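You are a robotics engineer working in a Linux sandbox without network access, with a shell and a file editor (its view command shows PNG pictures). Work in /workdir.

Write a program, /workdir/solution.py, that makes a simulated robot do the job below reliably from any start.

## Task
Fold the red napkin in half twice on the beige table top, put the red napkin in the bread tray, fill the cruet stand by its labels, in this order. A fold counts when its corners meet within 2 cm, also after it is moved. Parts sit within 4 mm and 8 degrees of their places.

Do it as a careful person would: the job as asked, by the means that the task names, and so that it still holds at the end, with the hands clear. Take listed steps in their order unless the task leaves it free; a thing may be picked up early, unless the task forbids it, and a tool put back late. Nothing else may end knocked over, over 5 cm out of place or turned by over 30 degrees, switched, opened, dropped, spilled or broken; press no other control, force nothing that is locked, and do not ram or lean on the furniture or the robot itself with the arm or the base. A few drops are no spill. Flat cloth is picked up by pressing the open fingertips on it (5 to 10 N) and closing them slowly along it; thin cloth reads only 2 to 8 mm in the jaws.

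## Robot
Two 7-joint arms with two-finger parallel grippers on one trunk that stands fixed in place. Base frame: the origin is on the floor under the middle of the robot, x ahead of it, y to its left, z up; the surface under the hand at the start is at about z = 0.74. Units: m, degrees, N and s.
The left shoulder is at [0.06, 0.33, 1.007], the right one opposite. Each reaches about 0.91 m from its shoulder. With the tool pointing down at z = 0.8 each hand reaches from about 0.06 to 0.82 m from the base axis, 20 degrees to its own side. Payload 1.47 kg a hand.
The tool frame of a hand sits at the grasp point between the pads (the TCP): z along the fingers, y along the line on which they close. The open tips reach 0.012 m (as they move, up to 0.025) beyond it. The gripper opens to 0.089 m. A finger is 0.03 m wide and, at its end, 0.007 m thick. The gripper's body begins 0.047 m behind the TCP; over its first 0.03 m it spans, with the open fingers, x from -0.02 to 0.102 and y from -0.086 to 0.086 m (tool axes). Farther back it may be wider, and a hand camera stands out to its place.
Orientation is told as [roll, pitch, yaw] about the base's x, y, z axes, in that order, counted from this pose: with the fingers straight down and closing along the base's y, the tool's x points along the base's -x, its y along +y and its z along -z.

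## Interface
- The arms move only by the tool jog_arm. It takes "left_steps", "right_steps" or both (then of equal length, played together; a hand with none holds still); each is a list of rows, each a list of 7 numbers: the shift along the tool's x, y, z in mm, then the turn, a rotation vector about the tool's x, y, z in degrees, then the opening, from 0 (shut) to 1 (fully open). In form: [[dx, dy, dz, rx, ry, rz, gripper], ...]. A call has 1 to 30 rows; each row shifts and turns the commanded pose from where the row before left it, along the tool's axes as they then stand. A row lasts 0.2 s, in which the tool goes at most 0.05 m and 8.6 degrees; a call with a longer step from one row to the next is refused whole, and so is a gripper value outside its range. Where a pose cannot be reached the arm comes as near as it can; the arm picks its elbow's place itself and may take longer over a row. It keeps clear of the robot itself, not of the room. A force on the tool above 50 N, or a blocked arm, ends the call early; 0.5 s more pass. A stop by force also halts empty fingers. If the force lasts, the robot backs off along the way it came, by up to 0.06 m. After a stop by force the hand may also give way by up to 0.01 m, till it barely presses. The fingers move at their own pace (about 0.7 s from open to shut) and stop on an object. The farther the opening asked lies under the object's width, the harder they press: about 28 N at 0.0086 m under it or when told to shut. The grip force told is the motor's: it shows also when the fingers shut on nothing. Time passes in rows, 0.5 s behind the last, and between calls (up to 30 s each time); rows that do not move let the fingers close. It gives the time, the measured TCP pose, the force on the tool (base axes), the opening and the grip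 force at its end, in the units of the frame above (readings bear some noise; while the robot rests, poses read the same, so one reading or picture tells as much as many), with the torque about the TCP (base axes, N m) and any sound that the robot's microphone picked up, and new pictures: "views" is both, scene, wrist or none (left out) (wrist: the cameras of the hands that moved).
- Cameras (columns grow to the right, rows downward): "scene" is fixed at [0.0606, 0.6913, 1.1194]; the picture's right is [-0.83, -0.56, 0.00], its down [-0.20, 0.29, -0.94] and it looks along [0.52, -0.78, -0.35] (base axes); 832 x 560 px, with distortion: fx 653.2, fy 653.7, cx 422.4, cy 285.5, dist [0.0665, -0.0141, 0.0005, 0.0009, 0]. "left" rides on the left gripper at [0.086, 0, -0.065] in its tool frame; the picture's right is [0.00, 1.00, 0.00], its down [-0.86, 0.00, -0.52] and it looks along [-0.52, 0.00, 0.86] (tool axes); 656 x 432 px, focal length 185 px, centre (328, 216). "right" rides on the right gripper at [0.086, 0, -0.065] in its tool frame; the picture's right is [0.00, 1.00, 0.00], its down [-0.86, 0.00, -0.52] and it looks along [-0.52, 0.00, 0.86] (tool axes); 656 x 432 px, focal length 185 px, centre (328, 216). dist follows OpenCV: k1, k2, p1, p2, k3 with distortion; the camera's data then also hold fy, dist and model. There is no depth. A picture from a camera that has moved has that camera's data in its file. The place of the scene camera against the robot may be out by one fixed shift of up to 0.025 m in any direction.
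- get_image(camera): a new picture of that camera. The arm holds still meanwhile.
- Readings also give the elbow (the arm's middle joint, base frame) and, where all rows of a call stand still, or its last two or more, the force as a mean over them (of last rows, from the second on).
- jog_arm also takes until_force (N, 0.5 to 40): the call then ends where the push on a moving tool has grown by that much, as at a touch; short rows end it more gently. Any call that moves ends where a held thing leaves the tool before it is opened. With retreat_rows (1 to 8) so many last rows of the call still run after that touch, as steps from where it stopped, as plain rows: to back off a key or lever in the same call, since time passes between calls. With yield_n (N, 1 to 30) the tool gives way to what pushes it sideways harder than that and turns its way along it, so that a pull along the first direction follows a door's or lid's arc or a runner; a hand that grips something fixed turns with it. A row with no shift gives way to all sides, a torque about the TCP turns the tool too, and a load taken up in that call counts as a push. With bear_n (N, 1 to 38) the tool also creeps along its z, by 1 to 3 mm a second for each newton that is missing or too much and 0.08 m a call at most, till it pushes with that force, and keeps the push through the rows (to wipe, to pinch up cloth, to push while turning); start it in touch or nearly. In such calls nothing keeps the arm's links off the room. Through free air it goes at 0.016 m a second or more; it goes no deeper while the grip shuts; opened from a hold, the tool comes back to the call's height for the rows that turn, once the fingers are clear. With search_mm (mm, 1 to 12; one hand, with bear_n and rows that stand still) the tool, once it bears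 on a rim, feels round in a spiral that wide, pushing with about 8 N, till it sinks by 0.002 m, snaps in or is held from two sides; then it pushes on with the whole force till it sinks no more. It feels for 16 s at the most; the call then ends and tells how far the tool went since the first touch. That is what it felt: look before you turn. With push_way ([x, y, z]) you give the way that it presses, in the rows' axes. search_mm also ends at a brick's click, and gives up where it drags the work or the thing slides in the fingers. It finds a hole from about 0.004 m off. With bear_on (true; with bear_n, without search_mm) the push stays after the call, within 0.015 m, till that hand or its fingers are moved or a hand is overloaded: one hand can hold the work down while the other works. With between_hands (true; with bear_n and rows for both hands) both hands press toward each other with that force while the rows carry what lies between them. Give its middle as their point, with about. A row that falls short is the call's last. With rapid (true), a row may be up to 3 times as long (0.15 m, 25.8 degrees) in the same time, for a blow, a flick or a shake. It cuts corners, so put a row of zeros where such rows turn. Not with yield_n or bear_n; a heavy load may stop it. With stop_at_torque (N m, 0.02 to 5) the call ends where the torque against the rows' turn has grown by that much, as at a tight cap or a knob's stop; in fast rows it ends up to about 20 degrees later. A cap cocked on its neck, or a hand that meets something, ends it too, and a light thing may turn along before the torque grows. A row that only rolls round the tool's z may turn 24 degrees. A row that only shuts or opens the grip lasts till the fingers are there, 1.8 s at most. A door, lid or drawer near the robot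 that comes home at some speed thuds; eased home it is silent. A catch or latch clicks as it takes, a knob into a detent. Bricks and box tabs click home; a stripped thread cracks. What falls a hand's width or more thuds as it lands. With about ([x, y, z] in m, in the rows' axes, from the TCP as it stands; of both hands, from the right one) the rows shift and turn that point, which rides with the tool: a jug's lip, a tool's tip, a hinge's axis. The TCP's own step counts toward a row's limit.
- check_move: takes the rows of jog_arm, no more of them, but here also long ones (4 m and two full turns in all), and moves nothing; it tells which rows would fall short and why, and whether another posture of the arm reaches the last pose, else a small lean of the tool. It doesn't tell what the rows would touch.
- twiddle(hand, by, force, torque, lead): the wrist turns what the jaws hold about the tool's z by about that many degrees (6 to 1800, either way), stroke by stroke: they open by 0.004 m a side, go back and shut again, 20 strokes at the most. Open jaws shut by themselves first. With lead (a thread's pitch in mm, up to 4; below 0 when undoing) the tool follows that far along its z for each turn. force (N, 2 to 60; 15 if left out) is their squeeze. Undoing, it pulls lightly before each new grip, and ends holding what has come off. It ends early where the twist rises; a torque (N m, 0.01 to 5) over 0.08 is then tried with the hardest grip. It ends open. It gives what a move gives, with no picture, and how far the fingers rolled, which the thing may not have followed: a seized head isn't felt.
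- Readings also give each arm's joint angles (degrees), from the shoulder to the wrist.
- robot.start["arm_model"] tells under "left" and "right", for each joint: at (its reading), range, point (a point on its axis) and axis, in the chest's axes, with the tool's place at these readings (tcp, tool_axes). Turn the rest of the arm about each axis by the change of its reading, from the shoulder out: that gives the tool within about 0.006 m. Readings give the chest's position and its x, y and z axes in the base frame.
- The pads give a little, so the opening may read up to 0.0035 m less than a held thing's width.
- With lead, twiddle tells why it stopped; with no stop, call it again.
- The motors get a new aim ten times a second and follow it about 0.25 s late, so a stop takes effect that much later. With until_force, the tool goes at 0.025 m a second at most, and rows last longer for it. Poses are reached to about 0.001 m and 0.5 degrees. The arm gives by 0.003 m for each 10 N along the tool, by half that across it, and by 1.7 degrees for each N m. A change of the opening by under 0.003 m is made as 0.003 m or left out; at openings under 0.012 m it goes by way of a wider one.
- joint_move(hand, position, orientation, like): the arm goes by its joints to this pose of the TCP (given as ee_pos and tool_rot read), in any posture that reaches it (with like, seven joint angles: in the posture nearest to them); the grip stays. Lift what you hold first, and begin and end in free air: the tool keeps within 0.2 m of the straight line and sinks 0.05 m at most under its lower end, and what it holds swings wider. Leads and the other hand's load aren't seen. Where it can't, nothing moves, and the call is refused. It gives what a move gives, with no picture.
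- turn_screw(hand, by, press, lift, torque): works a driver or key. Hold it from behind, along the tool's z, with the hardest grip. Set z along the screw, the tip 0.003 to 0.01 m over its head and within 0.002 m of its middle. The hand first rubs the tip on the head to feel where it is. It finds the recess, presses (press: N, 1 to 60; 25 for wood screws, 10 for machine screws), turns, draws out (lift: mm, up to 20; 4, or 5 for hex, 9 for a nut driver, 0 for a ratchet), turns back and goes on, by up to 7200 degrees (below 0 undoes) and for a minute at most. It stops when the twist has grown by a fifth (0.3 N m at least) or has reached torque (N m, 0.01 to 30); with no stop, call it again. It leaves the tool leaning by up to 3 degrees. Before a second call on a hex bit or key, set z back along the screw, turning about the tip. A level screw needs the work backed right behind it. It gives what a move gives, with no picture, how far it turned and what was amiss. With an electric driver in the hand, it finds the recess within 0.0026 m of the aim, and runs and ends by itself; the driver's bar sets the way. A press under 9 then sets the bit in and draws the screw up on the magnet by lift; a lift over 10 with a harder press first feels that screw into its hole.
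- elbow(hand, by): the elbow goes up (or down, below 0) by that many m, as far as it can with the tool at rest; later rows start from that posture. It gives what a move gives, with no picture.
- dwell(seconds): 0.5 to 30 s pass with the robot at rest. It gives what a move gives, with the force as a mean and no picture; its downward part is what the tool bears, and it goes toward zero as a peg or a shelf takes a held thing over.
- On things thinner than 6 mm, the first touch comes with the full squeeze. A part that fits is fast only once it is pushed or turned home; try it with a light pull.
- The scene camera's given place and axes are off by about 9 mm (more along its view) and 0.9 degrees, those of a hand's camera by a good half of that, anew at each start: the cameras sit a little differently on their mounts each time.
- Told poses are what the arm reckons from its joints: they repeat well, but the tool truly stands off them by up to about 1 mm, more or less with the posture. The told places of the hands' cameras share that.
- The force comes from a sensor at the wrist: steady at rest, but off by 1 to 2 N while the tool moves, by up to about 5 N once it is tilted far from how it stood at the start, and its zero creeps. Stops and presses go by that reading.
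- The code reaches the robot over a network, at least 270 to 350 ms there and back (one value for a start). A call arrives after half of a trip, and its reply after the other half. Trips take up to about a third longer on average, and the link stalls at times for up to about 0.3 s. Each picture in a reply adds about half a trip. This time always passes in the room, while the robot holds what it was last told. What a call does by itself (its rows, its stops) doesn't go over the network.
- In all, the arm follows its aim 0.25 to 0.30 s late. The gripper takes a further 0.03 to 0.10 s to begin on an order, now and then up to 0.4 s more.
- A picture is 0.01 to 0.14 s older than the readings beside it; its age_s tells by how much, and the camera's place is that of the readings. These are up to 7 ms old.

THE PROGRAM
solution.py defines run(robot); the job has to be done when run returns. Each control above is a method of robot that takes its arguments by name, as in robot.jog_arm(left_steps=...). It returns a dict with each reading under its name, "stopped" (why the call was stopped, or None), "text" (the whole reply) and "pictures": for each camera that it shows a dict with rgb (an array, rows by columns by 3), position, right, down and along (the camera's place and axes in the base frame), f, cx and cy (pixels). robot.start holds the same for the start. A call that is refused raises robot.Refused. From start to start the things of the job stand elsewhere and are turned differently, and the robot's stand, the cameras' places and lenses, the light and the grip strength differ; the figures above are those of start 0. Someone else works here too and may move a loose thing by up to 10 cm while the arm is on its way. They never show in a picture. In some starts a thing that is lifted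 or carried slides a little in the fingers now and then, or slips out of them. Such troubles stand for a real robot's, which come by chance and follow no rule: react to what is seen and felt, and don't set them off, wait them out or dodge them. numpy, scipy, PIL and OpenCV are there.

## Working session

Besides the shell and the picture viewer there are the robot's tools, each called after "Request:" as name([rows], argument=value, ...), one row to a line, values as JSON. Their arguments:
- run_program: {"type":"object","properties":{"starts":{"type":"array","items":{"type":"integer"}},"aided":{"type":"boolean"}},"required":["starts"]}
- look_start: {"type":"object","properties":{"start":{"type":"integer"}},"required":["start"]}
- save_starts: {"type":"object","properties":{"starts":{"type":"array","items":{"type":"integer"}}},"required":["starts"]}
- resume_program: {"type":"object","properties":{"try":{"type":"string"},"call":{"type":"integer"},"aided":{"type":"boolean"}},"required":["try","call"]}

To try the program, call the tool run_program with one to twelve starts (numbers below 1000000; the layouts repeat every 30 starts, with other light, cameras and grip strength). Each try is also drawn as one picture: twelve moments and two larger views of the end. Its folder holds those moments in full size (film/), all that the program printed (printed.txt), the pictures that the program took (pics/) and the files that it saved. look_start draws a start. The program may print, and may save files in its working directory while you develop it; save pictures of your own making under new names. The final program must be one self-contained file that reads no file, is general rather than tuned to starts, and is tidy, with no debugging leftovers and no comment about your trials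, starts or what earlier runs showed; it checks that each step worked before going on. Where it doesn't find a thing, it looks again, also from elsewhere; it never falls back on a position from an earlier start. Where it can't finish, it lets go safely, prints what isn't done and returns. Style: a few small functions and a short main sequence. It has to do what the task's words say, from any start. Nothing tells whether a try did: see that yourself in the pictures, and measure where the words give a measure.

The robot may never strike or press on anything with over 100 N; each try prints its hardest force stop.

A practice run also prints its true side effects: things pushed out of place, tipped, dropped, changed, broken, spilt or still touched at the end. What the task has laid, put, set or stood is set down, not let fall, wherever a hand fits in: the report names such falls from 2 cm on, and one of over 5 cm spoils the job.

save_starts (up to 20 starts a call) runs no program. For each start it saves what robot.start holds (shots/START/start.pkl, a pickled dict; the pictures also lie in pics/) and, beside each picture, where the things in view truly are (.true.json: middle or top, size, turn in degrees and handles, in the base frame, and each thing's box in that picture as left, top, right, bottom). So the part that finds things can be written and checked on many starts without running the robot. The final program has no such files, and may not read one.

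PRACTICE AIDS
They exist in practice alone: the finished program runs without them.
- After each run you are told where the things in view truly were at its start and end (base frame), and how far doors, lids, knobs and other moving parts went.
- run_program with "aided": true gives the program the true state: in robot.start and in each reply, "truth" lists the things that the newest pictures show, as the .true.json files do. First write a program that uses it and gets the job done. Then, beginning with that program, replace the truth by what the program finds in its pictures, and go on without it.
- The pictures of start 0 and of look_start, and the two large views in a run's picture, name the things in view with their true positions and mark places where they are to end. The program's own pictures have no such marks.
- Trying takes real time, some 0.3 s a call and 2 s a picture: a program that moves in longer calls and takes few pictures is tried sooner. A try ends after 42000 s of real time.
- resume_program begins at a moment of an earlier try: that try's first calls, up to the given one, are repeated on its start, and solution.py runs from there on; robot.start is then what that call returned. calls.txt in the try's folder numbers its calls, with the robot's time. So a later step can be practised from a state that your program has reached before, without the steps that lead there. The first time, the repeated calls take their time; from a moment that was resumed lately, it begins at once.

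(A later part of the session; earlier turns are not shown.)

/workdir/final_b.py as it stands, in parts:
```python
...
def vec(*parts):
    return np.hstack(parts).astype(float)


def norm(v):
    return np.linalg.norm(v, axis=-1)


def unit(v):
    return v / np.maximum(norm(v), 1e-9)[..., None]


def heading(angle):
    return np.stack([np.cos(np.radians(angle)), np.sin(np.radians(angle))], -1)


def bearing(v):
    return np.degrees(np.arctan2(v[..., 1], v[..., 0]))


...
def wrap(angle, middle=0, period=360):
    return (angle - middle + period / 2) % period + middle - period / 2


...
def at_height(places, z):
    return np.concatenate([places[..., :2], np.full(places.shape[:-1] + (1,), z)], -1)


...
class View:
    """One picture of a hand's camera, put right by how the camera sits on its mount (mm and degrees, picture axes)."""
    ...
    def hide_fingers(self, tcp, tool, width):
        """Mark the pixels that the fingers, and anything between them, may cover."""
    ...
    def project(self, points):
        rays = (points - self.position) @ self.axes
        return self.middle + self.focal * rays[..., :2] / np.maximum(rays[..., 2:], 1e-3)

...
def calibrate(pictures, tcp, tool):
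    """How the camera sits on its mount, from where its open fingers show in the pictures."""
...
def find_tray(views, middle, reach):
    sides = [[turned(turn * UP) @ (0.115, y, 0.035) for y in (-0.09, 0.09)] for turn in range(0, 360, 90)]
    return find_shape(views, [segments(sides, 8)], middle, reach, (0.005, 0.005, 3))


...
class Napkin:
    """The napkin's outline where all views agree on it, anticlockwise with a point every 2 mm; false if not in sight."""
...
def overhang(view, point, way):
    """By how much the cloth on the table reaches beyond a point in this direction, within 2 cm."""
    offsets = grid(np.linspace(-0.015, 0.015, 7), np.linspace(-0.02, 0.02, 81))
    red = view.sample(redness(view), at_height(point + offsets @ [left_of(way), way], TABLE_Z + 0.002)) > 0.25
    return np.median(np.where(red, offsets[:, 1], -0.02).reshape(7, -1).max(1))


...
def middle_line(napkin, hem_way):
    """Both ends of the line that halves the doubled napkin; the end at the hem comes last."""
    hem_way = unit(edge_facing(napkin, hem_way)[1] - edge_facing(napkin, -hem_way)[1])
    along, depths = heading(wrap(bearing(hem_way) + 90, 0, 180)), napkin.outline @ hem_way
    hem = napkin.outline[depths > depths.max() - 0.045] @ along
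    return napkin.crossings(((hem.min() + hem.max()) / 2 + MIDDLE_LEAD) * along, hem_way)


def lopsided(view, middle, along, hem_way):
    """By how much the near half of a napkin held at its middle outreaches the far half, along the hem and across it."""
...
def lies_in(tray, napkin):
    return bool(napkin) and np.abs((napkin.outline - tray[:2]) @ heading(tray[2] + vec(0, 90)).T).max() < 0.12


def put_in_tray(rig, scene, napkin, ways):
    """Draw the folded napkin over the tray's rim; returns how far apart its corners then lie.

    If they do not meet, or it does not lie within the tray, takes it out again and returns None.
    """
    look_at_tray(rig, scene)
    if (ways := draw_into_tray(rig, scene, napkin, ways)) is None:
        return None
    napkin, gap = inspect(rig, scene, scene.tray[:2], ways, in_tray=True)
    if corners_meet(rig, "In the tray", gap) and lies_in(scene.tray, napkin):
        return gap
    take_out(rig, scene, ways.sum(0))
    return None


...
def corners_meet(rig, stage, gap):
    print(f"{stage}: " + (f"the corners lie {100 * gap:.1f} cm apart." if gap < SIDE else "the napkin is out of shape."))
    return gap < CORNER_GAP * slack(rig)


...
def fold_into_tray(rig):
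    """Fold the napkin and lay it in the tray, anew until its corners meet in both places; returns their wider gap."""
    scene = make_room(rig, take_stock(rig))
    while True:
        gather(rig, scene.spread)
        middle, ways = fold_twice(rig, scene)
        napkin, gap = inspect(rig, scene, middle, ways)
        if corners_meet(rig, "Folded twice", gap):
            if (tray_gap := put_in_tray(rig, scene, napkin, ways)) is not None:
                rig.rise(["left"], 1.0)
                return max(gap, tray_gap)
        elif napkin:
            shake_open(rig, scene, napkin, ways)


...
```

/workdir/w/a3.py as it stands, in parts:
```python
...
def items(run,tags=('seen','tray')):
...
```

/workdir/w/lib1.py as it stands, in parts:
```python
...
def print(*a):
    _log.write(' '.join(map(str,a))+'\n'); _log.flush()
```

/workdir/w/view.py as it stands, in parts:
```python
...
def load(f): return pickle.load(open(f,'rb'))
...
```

View /workdir/w/t45.png

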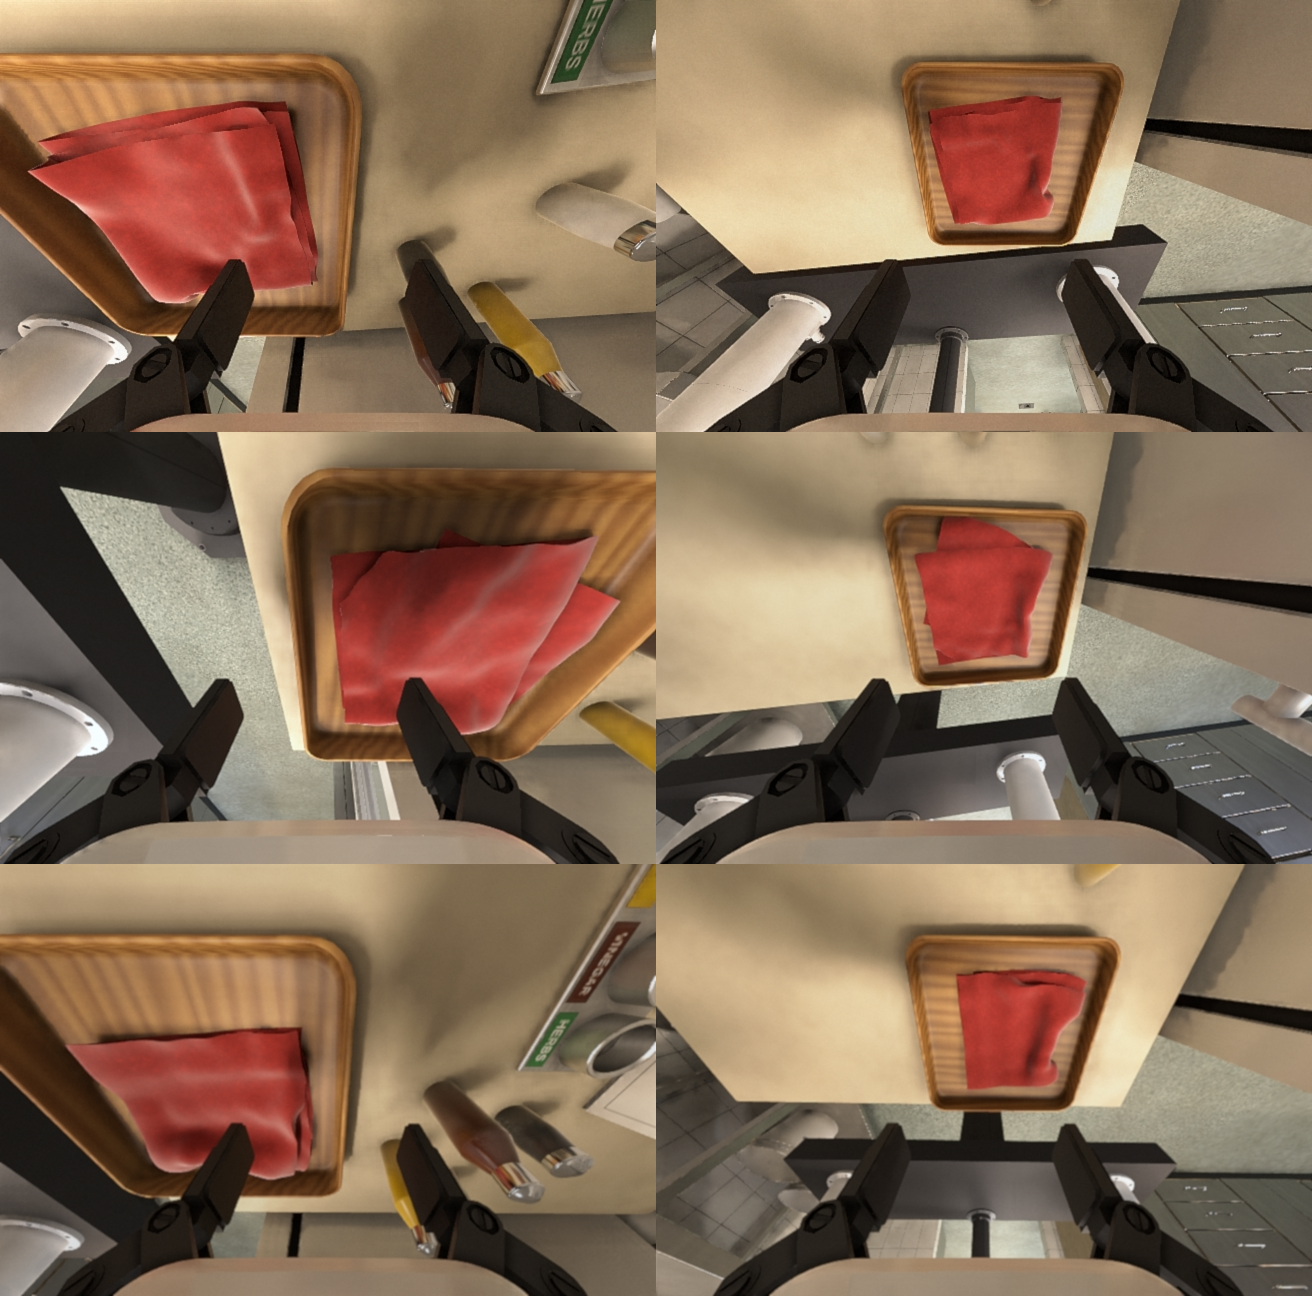

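```bash
cd /workdir; cat src/a_base.py | sed -n 1,190p; cat runs/045_start1040/pics/954_left.json; grep -n "def find_tray" -A28 src/c_find.py; grep -n "def tray_box" -A6 src/*.py
```

```text
"""Fold the napkin in half twice, lay it in the bread tray, then fill the cruet stand.

Lengths are in metres and angles in degrees, in the base frame. A hand's pose is
(x, y, z, spin, lean_x, lean_y): spin is the bearing of the camera side of the hand, and
lean is how far the fingers point towards +x and +y instead of straight down.
"""
import itertools
import time
from collections import namedtuple

import cv2
import numpy as np
from scipy.ndimage import gaussian_filter1d, map_coordinates, maximum_filter1d, minimum_filter1d
from scipy.optimize import least_squares, linear_sum_assignment
from scipy.spatial.transform import Rotation

HANDS = ("left", "right")
TABLE_Z = 0.74
OPEN, FINGERTIP = 0.0887, 0.024
UP, DOWN = np.array([0.0, 0.0, 1.0]), np.diag([-1.0, 1.0, -1.0])


class Failed(Exception):
    """A step could not be finished."""


# ---------------------------------------------------------------- geometry

def vec(*parts):
    return np.hstack(parts).astype(float)


def norm(v):
    return np.linalg.norm(v, axis=-1)


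def unit(v):
    return v / np.maximum(norm(v), 1e-9)[..., None]


def heading(angle):
    return np.stack([np.cos(np.radians(angle)), np.sin(np.radians(angle))], -1)


def bearing(v):
    return np.degrees(np.arctan2(v[..., 1], v[..., 0]))


def left_of(v):
    return np.stack([-v[..., 1], v[..., 0]], -1)


def wrap(angle, middle=0, period=360):
    return (angle - middle + period / 2) % period + middle - period / 2


def grid(*ranges):
    return np.stack(np.meshgrid(*ranges, indexing="ij"), -1).reshape(-1, len(ranges))


def at_height(places, z):
    return np.concatenate([places[..., :2], np.full(places.shape[:-1] + (1,), z)], -1)


def turned(rotvec):
    return Rotation.from_rotvec(np.reshape(rotvec, (-1, 3)), degrees=True).as_matrix().reshape(np.shape(rotvec) + (3,))


def turned_by(ways, angle):
    return heading(bearing(ways) + angle)


def tool_axes(pose):
    """The tool's x, y and z as columns, for one pose or many."""
    spin, lean_x, lean_y = np.moveaxis(pose[..., 3:6], -1, 0)
    return (turned(np.stack([lean_y, -lean_x, 0 * spin], -1))
            @ turned(np.stack([0 * spin, 0 * spin, spin + 180], -1)) @ DOWN)


def box(centre, half, rotvec=(0, 0, 0), rounding=0.0):
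    return vec(centre), vec(half), turned(rotvec), rounding


def distance_to(points, boxes):
    """Signed distance from each point to the nearest box."""
    nearest = np.full(points.shape[:-1], 1.0)
    for centre, half, axes, rounding in boxes:
        out = np.abs((points - centre) @ axes) - half
        nearest = np.minimum(nearest, norm(np.maximum(out, 0)) + np.minimum(out.max(-1), 0) - rounding)
    return nearest


def room_for(centres, radii, boxes):
    """Least distance from a set of balls to the boxes."""
    return (distance_to(centres, boxes) - radii).min(-1)


# ---------------------------------------------------------------- kinematics

FOLDED = vec(30, -45, 0, 90, 0, 135, 90)


class Arm:
    """Kinematics and bulk of one arm; every method works on many postures at once."""

    def __init__(self, start, hand):
        model, chest = start["arm_model"][hand], vec(start["chest position"])
        self.sign = 1 if hand == "left" else -1
        self.points, self.axes = np.array(model["point"]) + chest, unit(np.array(model["axis"]))
        self.tcp, self.tool = model["tcp"] + chest, np.array(model["tool_axes"]).T
        self.zero, self.limits = vec(model["at"]), np.array(model["range"]) + [6, -6]
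        self.shoulder = self.points[0]

    def forward(self, joints):
        """TCP, tool axes, and the point and axis of each joint."""
        rot, shift = np.tile(np.eye(3), (len(joints), 1, 1)), np.zeros((len(joints), 3))
        points, axes = [], []
        for point, axis, angle in zip(self.points, self.axes, (joints - self.zero).T):
            points.append(rot @ point + shift)
            axes.append(rot @ axis)
            rot = rot @ turned(np.outer(angle, axis))
            shift = points[-1] - rot @ point
        return rot @ self.tcp + shift, rot @ self.tool, np.stack(points, 1), np.stack(axes, 1)

    def inverse(self, poses, swing):
        """Joint angles with the third one held at swing, and whether they reach the poses."""
        outward, goal = bearing(poses[:, :2] - self.shoulder[:2]), tool_axes(poses)
        joints = np.tile(vec(0, 15, 0, 95, 0, 60, 0), (len(poses), 1))
        joints[:, 2] = swing
        joints[:, 0] = -self.sign * outward - 0.7 * joints[:, 2]
        joints[:, 6] = self.sign * (poses[:, 3] - outward)
        for _ in range(25):
            tcp, tool, points, axes = self.forward(joints)
            error = np.c_[poses[:, :3] - tcp, 0.3 * Rotation.from_matrix(goal @ tool.mT).as_rotvec()]
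            slopes = np.concatenate([np.cross(axes, tcp[:, None] - points), 0.3 * axes], 2)
            slopes[:, 2] = 0
            step = np.degrees(slopes @ np.linalg.solve(slopes.mT @ slopes + 2e-4 * np.eye(6), error[..., None]))[..., 0]
            joints = np.clip(joints + step / np.maximum(1, norm(step) / 30)[:, None], *self.limits.T)
        return joints, (norm(error) < 0.001) & (joints[:, 3] > 30) & (joints[:, 5] > 8)

    def in_reach(self, pose):
        """The pose with the least further lean about the fingertips that the arm needs; low down, both tips stay level."""
        angles, radial = vec(0, 8, -8, 15, -15, 22, -22, 30, -30, 38, -38, 45, -45), unit(pose[:2] - self.shoulder[:2])
        leans = np.concatenate([np.outer(angles[:7 if pose[2] < 0.79 else 0], heading(pose[3])), np.outer(angles, radial)])
        poses = pose + np.c_[np.zeros((len(leans), 4)), leans]
        tools = tool_axes(poses)
        poses[:, :3] += 0.015 * np.abs(tools[:, 2:, 0]) * UP - FINGERTIP * (tools[..., 2] + UP)
        return poses[self.inverse(poses, 0)[1].argmax()]

    def balls(self, joints, opening=OPEN):
        """Centres and radii of balls that cover the arm, with a margin, and its hand."""
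        tcp, tool, points, axes = self.forward(joints)
        elbow, wrist = points[:, 3], points[:, 5]
        knee = wrist - axes[:, 4] * ((wrist - elbow) * axes[:, 4]).sum(1, keepdims=True)
        spine = np.stack([elbow, knee, 0.7 * knee + 0.3 * wrist, 0.4 * knee + 0.6 * wrist, wrist], 1)
        links = np.concatenate([spine, spine - 0.08 * axes[:, [3, 3, 3, 5, 5]], points[:, 6:]], 1)
        hand, radii = hand_balls(tcp, tool, opening)
        return np.concatenate([links, hand], 1), np.r_[np.full(links.shape[1], 0.066), radii]

    def clearance(self, joints, opening, boxes):
        return room_for(*self.balls(joints, opening), boxes)

    def route(self, start, goal, boxes):
        """Postures that lead to goal: straight there, or by way of others where that gives more room."""
        stops = np.array([start, goal, np.r_[goal[:6], start[6]], np.r_[start[:6], goal[6]]]
                         + [vec(base, *FOLDED[1:]) for base in (start[0], FOLDED[0])]
                         + [vec(40, -15, 0, 120, 0, 75, roll) for roll in (start[6], goal[6])])
        legs = np.linspace(stops[:, None] + 0 * stops, stops + 0 * stops[:, None], 12)
        lack = np.maximum(0.02 - self.clearance(legs.reshape(-1, 7), OPEN, boxes), 0).reshape(legs.shape[:3])
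        cost = 1 + np.abs(legs[-1] - legs[0]).max(-1) / 90 + 10 * lack.sum(0) + 300 * np.maximum(np.diff(lack, axis=0), 0).sum(0)
        ways = [(0, *between, 1) for count in range(3) for between in itertools.permutations(range(2, len(stops)), count)]
        return stops[list(min(ways, key=lambda way: cost[way[:-1], way[1:]].sum())[1:])]


def hand_balls(tcp, tool, opening):
    """Centres and radii of balls that cover a hand with its camera."""
    finger = [(x, side * (opening / 2 + y), z, r) for x in (-0.011, 0.011) for side in (-1, 1)
              for y, z, r in ((0.004, 0.02, 0.005), (0.004, 0.005, 0.005), (0.018, -0.018, 0.011),
                              (0.025, -0.035, 0.012), (0.03, -0.052, 0.012))]
    body = [(0, y, z, 0.04) for y in (-0.022, 0.022) for z in (-0.105, -0.14)]
    balls = np.array(finger + body + [(0.086, 0, -0.07, 0.03), (0.06, 0, -0.11, 0.02)])
    return tcp[..., None, :] + balls[:, :3] @ tool.mT, balls[:, 3]


def furniture(table):
    """Keep-out zones round the table's middle: the cabinet, its handle, the mixer and the leaflet."""
    middle = vec(table, TABLE_Z)
    return [box(middle + (0.25, -0.895, 0), (0.5, 0.5, 2)), box(middle + (-0.28, -0.92, 0), (0.04, 0.5, 0.52)),
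            box(middle + (-0.1, 0.75, 0), (0.25, 0.3, 0.2)),
            box(middle + (0.235, 0.035, 0.124), (0.17, 0.285, 0.01), (0, -54, 0))]
{"position": [0.4487, -0.0848, 0.8847], "right": [0.9931, -0.1175, -0.0032], "down": [-0.099, -0.8504, 0.5167], "along": [-0.0634, -0.5128, -0.8562], "f": 184.6, "cx": 328.0, "cy": 216.0, "age_s": 0.039}88:def find_tray(views, middle, reach):
89-    sides = [[turned(turn * UP) @ (0.115, y, 0.035) for y in (-0.09, 0.09)] for turn in range(0, 360, 90)]
90-    return find_shape(views, [segments(sides, 8)], middle, reach, (0.005, 0.005, 3))
91-
92-
93-def tray_box(tray):
94-    return box(vec(tray[:2], TABLE_Z), (0.1, 0.1, 0.018), (0, 0, tray[2]), 0.018)
95-
96-
97-def slots(stand, x=0.0, z=RING_FLOOR):
98-    """The five places along the stand, from left to right."""
99-    return placed(stand[None], np.array([(x, RING_PITCH * (2 - i), z) for i in range(5)]))[0]
100-
101-
102-def find_stand(views, middle, reach):
103-    """The stand's middle ring and its turn, from the rims of the rings and the frames of the labels."""
104-    parts = []
105-    for y in RING_PITCH * np.arange(-2, 3):
106-        parts.append(circle(vec(0, y, RING_TOP), 0.0185, 8))
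107-        parts.append(segments([[(x, y - 0.014, 0.004), (x, y + 0.014, 0.004)] for x in (-0.0265, -0.0405)], 2))
108-        parts.append(segments([[(-0.03, y + s, 0.004), (-0.037, y + s, 0.004)] for s in (-0.022, 0.022)], 2))
109-    return find_shape(views, parts, middle, reach, (0.003, 0.003, 1.5))
110-
111-
112-def read_labels(views, stand):
113-    """Which ring belongs to each cruet, from the colours of the labels."""
114-    points = slots(stand, -0.0335, 0.004)[:, None] + np.outer(np.linspace(-0.017, 0.017, 9), vec(heading(stand[2] + 90), 0))
115-    seen = np.concatenate([view.sees(points) for view in views], 1)
116-    colours = np.concatenate([view.sample(view.colours, points) for view in views], 1)
src/c_find.py:93:def tray_box(tray):
src/c_find.py-94-    return box(vec(tray[:2], TABLE_Z), (0.1, 0.1, 0.018), (0, 0, tray[2]), 0.018)
src/c_find.py-95-
src/c_find.py-96-
src/c_find.py-97-def slots(stand, x=0.0, z=RING_FLOOR):
src/c_find.py-98-    """The five places along the stand, from left to right."""
src/c_find.py-99-    return placed(stand[None], np.array([(x, RING_PITCH * (2 - i), z) for i in range(5)]))[0]
```

```bash
cd /workdir; cat src/b_rig.py
```

```text
# ---------------------------------------------------------------- cameras

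class View:
    """One picture of a hand's camera, put right by how the camera sits on its mount (mm and degrees, picture axes)."""

    def __init__(self, picture, mount=np.zeros(6)):
        axes = np.c_[picture["right"], picture["down"], picture["along"]]
        self.position, self.axes = picture["position"] + axes @ mount[:3] / 1000, axes @ turned(mount[3:])
        self.focal, self.middle = picture["f"], vec(picture["cx"], picture["cy"]) - 0.5
        self.rgb = picture["rgb"].astype(np.float32)
        self.clear = np.ones(self.rgb.shape[:2], np.float32)
        self.tones = cv2.GaussianBlur(np.log(self.rgb + 20), (0, 0), 0.6)
        self.warmth = self.tones[..., 0] - self.tones[..., 2]
        down, right = np.gradient(self.tones, axis=(0, 1))
        self.slopes = np.stack([(right * right).sum(2), (right * down).sum(2), (down * down).sum(2)], -1)

    def hide_fingers(self, tcp, tool, width):
        """Mark the pixels that the fingers, and anything between them, may cover."""
        tip, half = 0.012 if width > 0.085 else 0.026, width / 2
        finger = np.array([(0.017, 0, 0), (0.017, 0.011, 0), (0.017, 0.014, -0.025), (0.02, 0.04, -0.036),
                           (0.02, 0.05, -0.055), (-0.017, 0, -0.055), (-0.017, -0.001, 0)]) + (0, half, tip)
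        shapes = [self.project(tcp + finger * (1, side, 1) @ tool.T).astype(np.int32) for side in (-1, 1)]
        for shape in shapes if width > 0.045 else [np.concatenate(shapes)]:
            cv2.fillConvexPoly(self.clear, cv2.convexHull(shape), 0)
        self.clear[shapes[0][4, 1]:] = 0
        return self

    def balance(self, table):
        """Measure colours against the table top's, as (brightness, red less green, green less blue)."""
        points = at_height(table + grid(np.arange(-0.35, 0.12, 0.01), np.arange(-0.35, 0.35, 0.01)), TABLE_Z)
        colours = self.tones @ np.float32([[1 / 3, 1, 0], [1 / 3, -1, 1], [1 / 3, 0, -1]])
        self.colours = colours - np.median(self.sample(colours, points)[self.sees(points)], 0)
        return self

    def project(self, points):
        rays = (points - self.position) @ self.axes
        return self.middle + self.focal * rays[..., :2] / np.maximum(rays[..., 2:], 1e-3)

    def sample(self, image, points):
        """An image derived from the picture, read at these points; 0 outside it."""
        pixels = self.project(points).astype(np.float32).reshape(-1, 1, 2)
        parts = [cv2.remap(image, pixels[i:i + 30000], None, cv2.INTER_LINEAR) for i in range(0, len(pixels), 30000)]
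        return np.concatenate(parts).reshape(points.shape[:-1] + image.shape[2:])

    def sees(self, points):
        return self.sample(self.clear, points) > 0.99


# Stretches of an open finger's outline as its camera sees it (tool axes, mm).
FINGER_OUTLINE = np.array([[(15, 50.2, 10.1), (15, 48, 10.1)], [(10, 44.5, 10), (-10, 44.5, 10)],
                           [(-15, 44.9, 7), (-15, 44.9, -16)], [(15, 53.1, -18), (15, 52.7, -6)],
                           [(15, 52.1, 2), (15, 52, 9)]]) / 1000


def calibrate(pictures, tcp, tool):
    """How the camera sits on its mount, from where its open fingers show in the pictures."""
    view = View(pictures[-1])
    bright = np.max([p["rgb"].mean(2) for p in pictures], 0)
    lines = tcp + np.stack([FINGER_OUTLINE, FINGER_OUTLINE[:, ::-1] * (1, -1, 1)]).reshape(-1, 2, 3) @ tool.T
    points = (np.linspace(lines[:, 0], lines[:, 1], 5, axis=1).reshape(-1, 3) - view.position) @ view.axes
    outward = left_of(unit(view.project(lines[:, 1]) - view.project(lines[:, 0]))).repeat(5, 0)

    def pixels(mount):
        rays = (points - mount[..., None, :3] / 1000) @ turned(mount[..., 3:])
        return view.middle + view.focal * rays[..., :2] / rays[..., 2:]

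    def shade(where):
        return np.log(map_coordinates(bright, [where[..., 1], where[..., 0]], order=1) + 10)

    mounts, steps = grid(*[np.arange(-21, 22, 1.5)] * 3, *[[0]] * 3), np.linspace(-3.5, 3.5, 29)
    mount = mounts[(shade(pixels(mounts) + 1.5 * outward) - shade(pixels(mounts) - 1.5 * outward)).sum(1).argmax()]
    for _ in range(5):
        rise = np.maximum(np.diff(shade(pixels(mount)[:, None] + steps[:, None] * outward[:, None])), 0) ** 2 + 1e-9
        edge = pixels(mount) + outward * (rise @ (steps[1:] + steps[:-1]) / 2 / rise.sum(1))[:, None]
        mount = least_squares(lambda guess: np.r_[((pixels(guess) - edge) * outward).sum(1), (4, 2, 1.5) * guess[3:]],
                              mount, loss="soft_l1", f_scale=0.5).x
    return mount


# ---------------------------------------------------------------- motion

class Rig:
    """The robot, its latest readings, and what is known about its cameras and the table's place."""

    def __init__(self, robot):
        self.robot, self.reading, self.began = robot, robot.start, time.monotonic()
        self.arms = {hand: Arm(robot.start, hand) for hand in HANDS}
        self.opening = dict.fromkeys(HANDS, OPEN)
        self.mounts, self.table = dict.fromkeys(HANDS, np.zeros(6)), None

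    def call(self, control, **arguments):
        self.reading = getattr(self.robot, control)(**arguments)
        return self.reading["stopped"]

    def joints(self, hand):
        return vec(self.reading[hand + "_joint angles"])

    def width(self, hand):
        return self.reading[hand + "_grip_width"]

    def tool(self, hand):
        return Rotation.from_euler("xyz", self.reading[hand + "_tool_rot"], degrees=True).as_matrix() @ DOWN

    def pose(self, hand):
        tcp, tool = vec(self.reading[hand + "_ee_pos"]), self.tool(hand)
        lean = np.degrees(np.arccos(min(1, -tool[2, 2]))) * unit(tool[:2, 2])
        spin = bearing(turned([-lean[1], lean[0], 0]) @ tool[:, 0])
        arm = self.arms[hand]
        return vec(tcp, wrap(spin, bearing(tcp - arm.shoulder) + arm.sign * self.joints(hand)[6]), lean)

    def picture(self, hand):
        return self.robot.get_image(camera=hand)["pictures"][hand]

    def look(self, hand):
        view = View(self.picture(hand), self.mounts[hand])
        return view.hide_fingers(self.pose(hand)[:3], self.tool(hand), self.width(hand))

    def move(self, ways, step=0.04, **options):
        """Take each hand along straight lines through its waypoints; returns why it stopped early, if it did.

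        A waypoint may give: to (the pose or its first part), by (a shift), z, spin, lean, opening, rows.
        """
        ways = {hand: way if isinstance(way, list) else [way] for hand, way in ways.items()}
        paths = {hand: [vec(self.pose(hand), self.opening[hand])] for hand in ways}
        for points in itertools.zip_longest(*ways.values(), fillvalue={}):
            goals = [waypoint(path[-1], point) for path, point in zip(paths.values(), points)]
            spans = [goal - path[-1] for path, goal in zip(paths.values(), goals)]
            count = max([p.get("rows", 1) for p in points] + [norm(s[:3]) / step for s in spans]
                        + [(abs(s[3]) + norm(s[4:6])) / 8 for s in spans])
            for path, goal in zip(paths.values(), goals):
                path.extend(np.linspace(path[-1], goal, int(np.ceil(count)) + 1)[1:])
        rows = {hand: as_rows(np.array(path)) for hand, path in paths.items()}
        for first in range(0, len(next(iter(rows.values()))), 30):
            part = {hand: rows[hand][first:first + 30] for hand in rows}
            stopped = self.call("jog_arm", **{hand + "_steps": part[hand] for hand in part}, **options)
            self.opening.update({hand: part[hand][-1][6] * OPEN for hand in part})
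            if stopped:
                return stopped
            slack = 0.03 if "bear_n" in options else 0.012
            if any(norm(self.pose(hand)[:3] - paths[hand][first + len(part[hand])][:3]) > slack for hand in part):
                log('SHORT', [(h, self.pose(h), paths[h][-1]) for h in part])
                return "fell short"
        return None

    def rise(self, hands, z):
        """Raise hands to this height at least; an arm that is nearly stretched draws back meanwhile."""
        def way(hand):
            back = 0.35 * (self.joints(hand)[3] < 55) * unit(self.arms[hand].shoulder[:2] - self.pose(hand)[:2])
            return dict(by=max(z - self.pose(hand)[2], 0) * vec(back, 1), rows=3)

        self.move({hand: way(hand) for hand in hands})

    def swing(self, hand, joints, halvings=2):
        """Go straight to a posture by the joints, in shorter legs if the robot refuses."""
        tcp, tool = self.arms[hand].forward(joints[None])[:2]
        angles = Rotation.from_matrix(tool[0] @ DOWN).as_euler("xyz", degrees=True)
        try:
            return self.call("joint_move", hand=hand, position=tcp[0].tolist(), orientation=angles.tolist(),
                             like=joints.tolist())
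        except self.robot.Refused:
            if not halvings:
                return "refused"
        return self.swing(hand, (self.joints(hand) + joints) / 2, halvings - 1) or self.swing(hand, joints, halvings - 1)

    def go_to(self, hand, joints):
        """Bring a raised hand to a posture, round the furniture and the other arm."""
        other = other_hand(hand)
        for _ in range(4):
            if np.abs(joints - self.joints(hand)).max() < 3:
                return
            centres, radii = self.arms[other].balls(self.joints(other)[None])
            boxes = [box(centre, (0, 0, 0), rounding=radius) for centre, radius in zip(centres[0], radii) if radius > 0.025]
            if self.table is not None:
                boxes += furniture(self.table) + [box(vec(self.table, TABLE_Z), (0.38, 0.36, 0.1))]
            if not any(self.swing(hand, stop) for stop in self.arms[hand].route(self.joints(hand), joints, boxes)):
                return
            if norm(self.pose(hand)[:3] - self.pose(other)[:3]) < 0.3:
                self.move({other: dict(by=(0, 0.08 * self.arms[other].sign, 0.02))}, step=0.02)
            else:
                self.move({hand: dict(by=(0, 0.03 * np.sign(0.05 - self.pose(hand)[1]), 0.03))})
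        raise Failed(f"the {hand} arm finds no way")

    def travel(self, hand, pose):
        """Go to a pose through free air, with the elbow as square as the furniture allows."""
        arm, swings = self.arms[hand], vec(0, -20, -40)
        joints, reached = arm.inverse(np.tile(arm.in_reach(pose), (3, 1)), swings)
        room = np.minimum(arm.clearance(joints, OPEN, [] if self.table is None else furniture(self.table)), 0.03)
        self.go_to(hand, joints[np.where(reached, room + 1e-4 * swings, -1).argmax()])

    def travel_both(self, poses):
        """Move both hands, first the one whose goal is farther from the other hand."""
        for hand in sorted(HANDS, key=lambda hand: -norm(poses[hand][:3] - self.pose(other_hand(hand))[:3])):
            self.travel(hand, poses[hand])

    def rest(self, hand):
        """Bring a raised hand to its resting place, out of the other one's way."""
        if hand == "left":
            self.travel(hand, vec(0.28, 0.42, 1.1, 20, 0, 0))
        else:
            self.go_to(hand, FOLDED)


def other_hand(hand):
    return HANDS[hand == "left"]


def waypoint(state, point):
    """The pose and opening that a waypoint asks for, starting from state."""
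    state = state.copy()
    for key, first in (("to", 0), ("z", 2), ("spin", 3), ("lean", 4), ("opening", 6)):
        if key in point:
            state[first:first + np.size(point[key])] = point[key]
    state[:3] += point.get("by", 0)
    return state


def as_rows(path):
    tools = tool_axes(path)
    shifts = (np.diff(path[:, :3], axis=0)[:, None] @ tools[:-1])[:, 0]
    turns = Rotation.from_matrix(tools[:-1].mT @ tools[1:]).as_rotvec(degrees=True)
    return np.c_[1000 * shifts, turns, np.clip(path[1:, 6] / OPEN, 0, 1)].tolist()
```

```bash
cd /workdir; grep -n "def find_bearings" -A32 src/c_find.py; cat > w/t46.py <<'EOF'
import sys,json,numpy as np,cv2
from PIL import Image
sys.path.insert(0,'.')
import importlib.util
sp=importlib.util.spec_from_file_location('S','final_b.py');S=importlib.util.module_from_spec(sp);sp.loader.exec_module(S)
def pic(s,n):
    j=json.load(open(f'runs/045_start{s}/pics/{n:03d}_left.json'));j={k:np.array(v) if isinstance(v,list) else v for k,v in j.items()}
    j['rgb']=np.array(Image.open(f'runs/045_start{s}/pics/{n:03d}_left.png').convert('RGB'));return j
def toolof(p):
    r,d,a=p['right'],p['down'],p['along']
    x=-0.86*d-0.52*a;z=-0.52*d+0.86*a;x/=np.linalg.norm(x);z/=np.linalg.norm(z)
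    T=np.c_[x,r,z];return p['position']-T@np.array([.086,0,-.065]),T
out=[]
for s,t,i,guess in [(1040,939,954,None),(1044,1200,1215,None),(1042,1055,1077,None),(1036,1038,1053,None),(1039,1072,1086,None)]:
    ps=[pic(s,0),pic(s,3),pic(s,4)]
    m=S.calibrate(ps,*toolof(ps[-1]))
    def view(n):
        p=pic(s,n);return S.View(p,m).hide_fingers(*toolof(p),S.OPEN)
    v=view(t);tcp=toolof(pic(s,t))[0]
    tray,fit=S.find_tray([v],S.vec(tcp[0],tcp[1]-0.16,0),(0.12,0.12,27))
    v=view(i);nap=S.Napkin([v],tray[:2],S.TABLE_Z+0.007)
    q=(nap.outline-tray[:2])@S.heading(tray[2]+S.vec(0,90)).T
    print(s,m.round(1),tray.round(3),round(fit,2),'area',round(nap.area,3),q.min(0).round(3),q.max(0).round(3),S.lies_in(tray,nap))
    im=pic(s,i)['rgb'].copy()
    cv2.polylines(im,[v.project(S.at_height(nap.outline,S.TABLE_Z+.007)).astype(np.int32)],True,(0,255,0),1)
    sq=tray[:2]+0.12*np.array([(1,1),(1,-1),(-1,-1),(-1,1)])@S.heading(tray[2]+S.vec(0,90))
    cv2.polylines(im,[v.project(S.at_height(sq,S.TABLE_Z+.007)).astype(np.int32)],True,(0,0,255),1)
    out.append(im)
out.append(0*im)
Image.fromarray(np.vstack([np.hstack(out[i:i+2]) for i in (0,2,4)])).save('w/t46.png')
EOF
timeout 200 python3 w/t46.py
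```

```text
1040 [-0.9 -0.4  6.2 -0.  -0.   0.1] [ 0.337 -0.172 -6.75 ] 0.82 area 0.264 [-0.12  -0.078] [0.09  0.098] True
1044 [ 4.3  6.2  7.1 -0.1  0.2  0.2] [ 0.482 -0.254 -2.25 ] 0.83 area 0.257 [-0.097 -0.091] [0.117 0.095] TrueTraceback (most recent call last):
  File "/workdir/w/t46.py", line 15, in <module>
    ps=[pic(s,0),pic(s,3),pic(s,4)]
                          ~~~^^^^^
  File "/workdir/w/t46.py", line 7, in pic
    j=json.load(open(f'runs/045_start{s}/pics/{n:03d}_left.json'));j={k:np.array(v) if isinstance(v,list) else v for k,v in j.items()}
                ~~~~^^^^^^^^^^^^^^^^^^^^^^^^^^^^^^^^^^^^^^^^^^^^^
FileNotFoundError: [Errno 2] No such file or directory: 'runs/045_start1042/pics/004_left.json'
```

```bash
cd /workdir; python3 - <<'EOF'
s=open('w/t46.py').read()
s=s.replace("ps=[pic(s,0),pic(s,3),pic(s,4)]","import glob,os;ps=[pic(s,n) for n in sorted(int(os.path.basename(f).split('_')[0]) for f in glob.glob(f'runs/045_start{s}/pics/*_left.json'))[:3]]")
open('w/t46.py','w').write(s)
EOF
timeout 200 python3 w/t46.py; grep -n "def find_bearings" -A32 src/*.py | cut -d- -f3- | head -50
```

```text
1040 [-0.9 -0.4  6.2 -0.  -0.   0.1] [ 0.337 -0.172 -6.75 ] 0.82 area 0.264 [-0.12  -0.078] [0.09  0.098] True
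1044 [ 4.3  6.2  7.1 -0.1  0.2  0.2] [ 0.482 -0.254 -2.25 ] 0.83 area 0.257 [-0.097 -0.091] [0.117 0.095] True
1042 [ 1.3 -2.2 -0.1  0.   0.  -0.1] [ 0.465 -0.026  0.75 ] 0.82 area 0.225 [-0.105 -0.123] [0.085 0.065] False
1036 [ -2.4  -1.8 -12.4   0.1  -0.2  -0.1] [ 0.329 -0.176  1.05 ] 0.83 area 0.26 [-0.093 -0.086] [0.096 0.1  ] True
1039 [-0.8 -1.1 -8.5  0.  -0.1 -0.2] [ 0.384 -0.221 13.2  ] 0.79 area 0.256 [-0.083 -0.102] [0.119 0.094] True
src/e_cruets.py:39:def find_bearings(rig):
    """Calibrate both hands' cameras and find the table."""
    first = {hand: rig.robot.start["pictures"][hand] for hand in HANDS}
    for y in (0.22, 0.3, 0.14):
        rig.travel("left", vec(0.4, y, 1.1, 90, 0, 0))
        rig.mounts["left"] = calibrate([first["left"], rig.picture("left")], rig.pose("left")[:3], rig.tool("left"))
        table, fit = find_table(rig.look("left"))
        log('TABLE', table, round(fit, 2), TRUTH.get('beige table top', {}).get('top'))
        if fit > 0.45:
            break
    else:
        raise Failed("the table is not in sight")
    rig.table = table
    rig.travel("right", vec(rig.table + (-0.07, 0), 1.0, -90, 0, 0))
    rig.mounts["right"] = calibrate([first["right"], rig.picture("right")], rig.pose("right")[:3], rig.tool("right"))


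def survey(rig):
    """Look the table over with both hands, and again from elsewhere if something is not found."""
    views = []
    rig.robot.tag = f'survey{rig.robot.calls}'
    for x, stations in ((-0.07, [(0.25, 0), (0.12, -0.1), (0, -0.19)]), (-0.17, [(0.05, -0.15), (0.25, 0.03)])):
        for station in stations:
            poses = {hand: arm.in_reach(vec(rig.table + (x, y), 1.0, 90 * arm.sign, 0, 0))
                     for (hand, arm), y in zip(rig.arms.items(), station)}
            if not views:
                rig.travel_both(poses)
            rig.move({hand: dict(to=poses[hand], opening=OPEN) for hand in HANDS})
            views += [rig.look(hand).balance(rig.table) for hand in HANDS]
        scene = Scene(views, rig.table)
        if scene.sure and len(scene.cruets) + len(scene.fallen) == len(CRUETS):
            break
    if not scene.sure:
```

View /workdir/w/t46.png

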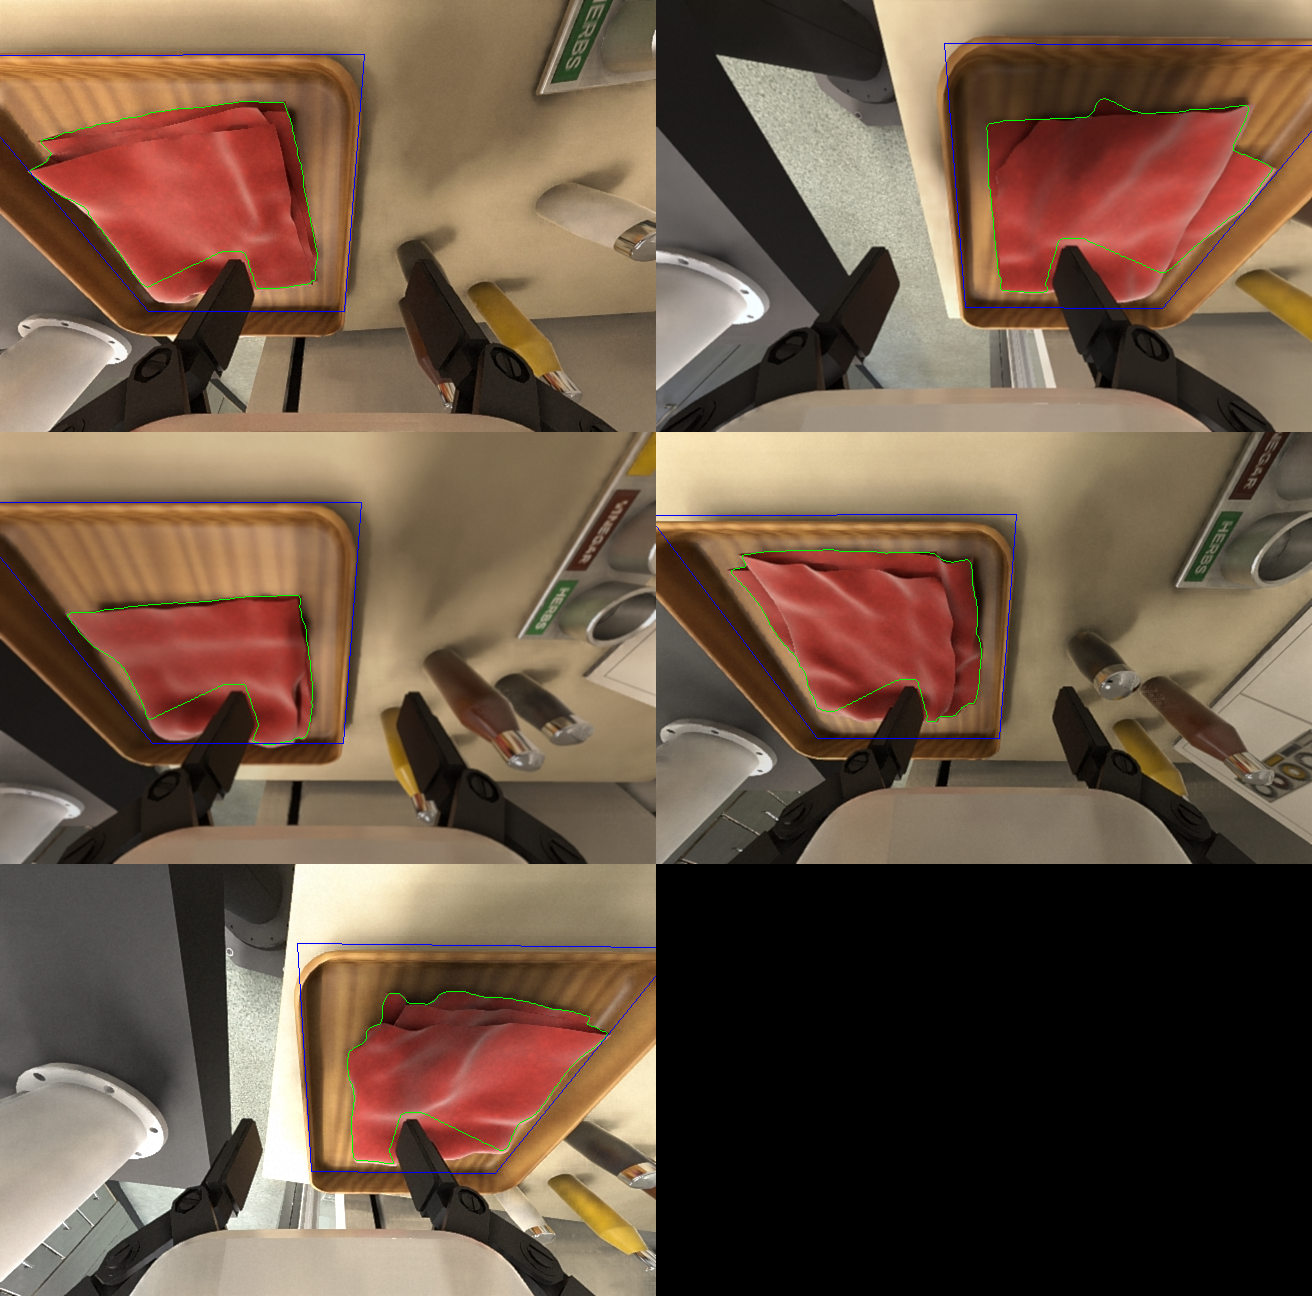

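```bash
cd /workdir; cat > w/t47.py <<'EOF'
import sys,json,glob,os,numpy as np,cv2,pickle
from PIL import Image
import importlib.util
from multiprocessing import Pool
sp=importlib.util.spec_from_file_location('S','final_b.py');S=importlib.util.module_from_spec(sp);sp.loader.exec_module(S)
def meta(s):
    out=[]
    for f in glob.glob(f'runs/045_start{s}/pics/*.json'):
        n,h=os.path.basename(f)[:-5].split('_')
        if h!='scene': out.append((int(n),h,json.load(open(f))))
    return sorted(out,key=lambda t:t[:2])
def pic(s,m):
    n,h,j=m;j={k:np.array(v) if isinstance(v,list) else v for k,v in j.items()}
    j['rgb']=np.array(Image.open(f'runs/045_start{s}/pics/{n:03d}_{h}.png').convert('RGB'));return j
def toolof(p):
    r,d,a=(np.array(p[k]) for k in ('right','down','along'))
    x=-0.86*d-0.52*a;z=-0.52*d+0.86*a;x/=np.linalg.norm(x);z/=np.linalg.norm(z)
    T=np.c_[x,r,z];return p['position']-T@np.array([.086,0,-.065]),T
def mounts(s,M):
    out={}
    for h in S.HANDS:
        ps=[pic(s,m) for m in [m for m in M if m[1]==h][:2]]
        out[h]=S.calibrate(ps,*toolof(ps[-1]))
    return out
def view(s,m,mt,w=S.OPEN):
    p=pic(s,m);return S.View(p,mt[m[1]]).hide_fingers(*toolof(p),w)
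def work(s):
    M=meta(s);mt=mounts(s,M);res=[]
    z=[toolof(m[2])[0][2] for m in M]
    for i in range(2,len(M)-2):
        if z[i-1]>1.0 and z[i-2]>1.0 and 0.79<z[i]<0.83 and 0.79<z[i+1]<0.83 and M[i][1]==M[i+1][1] and M[i+1][0]-M[i][0]<9:
            h=M[i][1];mid=(toolof(M[i-1][2])[0]+toolof(M[i-2][2])[0])[:2]/2
            nap=S.Napkin([view(s,M[i-2],mt),view(s,M[i-1],mt)],mid)
            ends=S.middle_line(nap,S.heading(S.FOLD_LINE-90)*(-1 if h=='left' else 1))
            hw=S.unit(ends[1]-ends[0])
            ends[1]+=np.clip(S.overhang(view(s,M[i],mt,.004),ends[1],hw),-.008,.008)*hw
            l,r=sorted(ends,key=lambda e:-e@(0.2,1));line=S.wrap(S.bearing(l-r),90)
            v=view(s,M[i+1],mt,.004)
            lop=S.lopsided(v,ends.mean(0),S.heading(line-90),hw);ov=S.overhang(v,ends[1]-.01*hw,hw)
            nxt=M[i+2];acc=z[i+2]<0.89 and z[i+2]>0.815 and nxt[1]=='left' and nxt[0]-M[i+1][0]>5
            res.append(dict(s=s,n=M[i+1][0],h=h,lop=lop,ov=ov,acc=acc,nxt=nxt[0],zn=z[i+2]))
    return res,mt
if __name__=='__main__':
    with Pool(6) as p: R=p.map(work,range(1034,1046))
    pickle.dump(R,open('w/t47.pkl','wb'))
    for res,_ in R:
        for r in res: print(r['s'],r['n'],r['h'],(1000*r['lop']).round(),'un',round(1000*S.norm(r['lop']-(.0045,.001))),'ov',round(1000*r['ov']),'ACC' if r['acc'] else '',r['nxt'],round(r['zn'],3))
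EOF
nproc; time OMP_NUM_THREADS=1 timeout 250 python3 w/t47.py; for s in $(seq 1034 1045); do echo $s $(grep -h "Folded twice\|In the tray" runs/045_start$s/printed.txt | sed 's/the corners lie//; s/ cm apart.//; s/Folded twice/F2/; s/In the tray/T/; s/the napkin is out of shape./X/'); done
```

```text
2
1034 122 right [1. 3.] un 4 ov 0 ACC 129 0.834
1034 141 right [-3. 11.] un 13 ov 1 ACC 148 0.834
1034 160 right [ 5. -7.] un 8 ov 11  166 1.029
1034 928 right [13.  6.] un 10 ov -2 ACC 934 0.834
1035 123 left [11. -2.] un 7 ov -1 ACC 130 0.833
1035 206 left [12.  5.] un 8 ov -2 ACC 213 0.832
1035 340 left [9. 7.] un 7 ov -10 ACC 349 0.819
1035 624 left [ 50. -47.] un 66 ov -20 ACC 630 0.835
1036 196 right [21. -6.] un 18 ov 3 ACC 202 0.833
1036 214 right [16. -3.] un 12 ov -10 ACC 223 0.819
1036 324 right [ 2. 10.] un 9 ov -20 ACC 333 0.818
1036 499 right [7. 0.] un 3 ov -19 ACC 508 0.819
1036 600 right [ 10. -12.] un 14 ov -20 ACC 606 0.833
1036 618 right [ 8. -6.] un 8 ov -19 ACC 626 0.818
1036 807 right [10.  4.] un 6 ov -18 ACC 815 0.818
1036 1026 right [-22.  31.] un 40 ov -20 ACC 1034 0.818
1037 136 left [9. 7.] un 7 ov -16 ACC 145 0.82
1037 250 right [ 8. -6.] un 8 ov -17 ACC 258 0.819
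1037 532 right [  9. -10.] un 12 ov -20 ACC 541 0.819
1037 717 left [15.  9.] un 13 ov -3 ACC 723 0.833
1037 734 left [5. 7.] un 6 ov -5 ACC 742 0.819
1038 224 right [ 7. -7.] un 8 ov 3 ACC 231 0.832
1038 502 left [5. 9.] un 8 ov -14 ACC 511 0.82
1038 782 right [3. 0.] un 2 ov 3 ACC 788 0.835
1038 799 right [7. 5.] un 5 ov 2 ACC 805 0.834
1038 816 right [ 9. -2.] un 5 ov 5  822 1.029
1038 939 left [ 16. -14.] un 19 ov -3 ACC 945 0.834
1038 956 left [ -0. -15.] un 17 ov -10 ACC 962 0.834
1038 1058 left [ 7. 15.] un 14 ov 0 ACC 1064 0.834
1038 1075 left [-8. 13.] un 17 ov 8 ACC 1082 0.835
1039 173 left [ 25. -15.] un 26 ov -20 ACC 179 0.833
1039 191 left [ 3. -8.] un 9 ov -8 ACC 201 0.819
1039 771 left [ 9. -2.] un 5 ov -10 ACC 780 0.819
1039 940 left [ 25. -15.] un 26 ov -19 ACC 946 0.834
1039 1060 left [ 2. 19.] un 18 ov -18 ACC 1068 0.818
1040 133 right [ 5. -2.] un 3 ov 2 ACC 140 0.835
1040 152 right [ 22. -16.] un 24 ov -12 ACC 159 0.833
1040 171 right [15. -6.] un 13 ov -16  177 1.028
1040 910 right [6. 5.] un 4 ov 3 ACC 916 0.835
1040 927 right [-4. 14.] un 16 ov -7 ACC 935 0.819
1041 115 left [-8. 25.] un 27 ov -20 ACC 123 0.834
1041 135 left [14. -1.] un 10 ov -2 ACC 142 0.834
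1041 154 left [20. -2.] un 16 ov 14  161 1.029
1041 273 left [ 4. 13.] un 12 ov -20 ACC 282 0.819
1041 470 right [ 30. -14.] un 30 ov -16 ACC 476 0.833
1041 488 right [22. -9.] un 20 ov -3 ACC 494 0.834
1041 505 right [22.  5.] un 18 ov -11  512 1.03
1041 563 left [6. 6.] un 5 ov -18 ACC 572 0.819
1041 1088 right [12. 12.] un 13 ov -4 ACC 1094 0.833
1041 1105 right [-17.   7.] un 22 ov -18 ACC 1113 0.82
1042 223 left [ 17. -20.] un 24 ov 2 ACC 230 0.834
1042 242 left [ 16. -18.] un 22 ov 10 ACC 248 0.834
1042 411 left [9. 5.] un 6 ov -20 ACC 420 0.82
1042 780 right [-4. 16.] un 17 ov -8 ACC 786 0.833
1042 798 right [-6.  0.] un 11 ov -7 ACC 806 0.82
1042 1042 right [ 8. 14.] un 13 ov -20 ACC 1051 0.82
1043 317 left [ 13. -10.] un 14 ov 1 ACC 323 0.834
1043 687 right [17.  1.] un 12 ov -2 ACC 693 0.834
1043 705 right [6. 9.] un 8 ov -20 ACC 713 0.819
1043 1000 left [ 5. -1.] un 2 ov -20 ACC 1008 0.819
1044 158 left [13.  5.] un 9 ov -20 ACC 168 0.818
1044 358 left [7. 2.] un 3 ov 6 ACC 364 0.832
1044 375 left [ 24. -18.] un 27 ov 1 ACC 382 0.834
1044 693 left [8. 5.] un 5 ov 4 ACC 699 0.834
1044 807 right [13. -5.] un 10 ov -18 ACC 816 0.82
1044 1052 left [18. 15.] un 19 ov -9 ACC 1058 0.834
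1044 1069 left [23. 14.] un 23 ov -7 ACC 1075 0.833
1044 1086 left [13.  7.] un 10 ov 8  1093 1.029
1044 1188 left [ 17. -38.] un 41 ov -10 ACC 1196 0.819
1045 146 left [-5. 15.] un 17 ov -8 ACC 153 0.832
1045 169 left [  4. -14.] un 15 ov -12 ACC 176 0.835
1045 188 left [ 9. -5.] un 7 ov -7 ACC 197 0.819
1045 430 right [16. 12.] un 16 ov -1 ACC 436 0.834
1045 448 right [ 7. 25.] un 24 ov -5 ACC 454 0.833
1045 707 right [19.  0.] un 15 ov -5 ACC 716 0.819
1045 826 right [13.  0.] un 9 ov -1 ACC 832 0.833
1045 843 right [-3. 13.] un 14 ov 7 ACC 849 0.832
1045 1028 left [-13.   0.] un 18 ov -3 ACC 1034 0.833
1045 1045 left [-6. -7.] un 13 ov 1 ACC 1052 0.832
1045 1063 left [-3. -5.] un 10 ov -18 ACC 1071 0.819
1034
1035 F2: 1.3 T: 2.5
1036 F2: 4.7 F2: 1.5 T: 2.5 F2: 2.3 F2: 2.0 F2: 3.8 F2: 3.9 T: 1.1
1037 F2: 1.9 F2: 1.9 F2: 9.5 F2: 2.2
1038 F2: 4.3
1039 F2: 3.8 F2: 4.6 F2: 5.9 T: 5.5
1040 F2: 1.6 T: 1.2
1041 F2: 3.0 F2: 3.7 F2: 0.7 T: 4.5
1042 F2: 2.6 F2: 1.7 T: 2.1 F2: 2.7 T: 0.3
1043 F2: 5.9 F2: 2.5 T: 2.6
1044 F2: 4.5 F2: 2.5 F2: 1.7 T: 0.2
1045 F2: 11.5 F2: 7.5 F2: 6.5 T: 3.2
real	0m10.709s
user	0m17.213s
sys	0m1.508s
```

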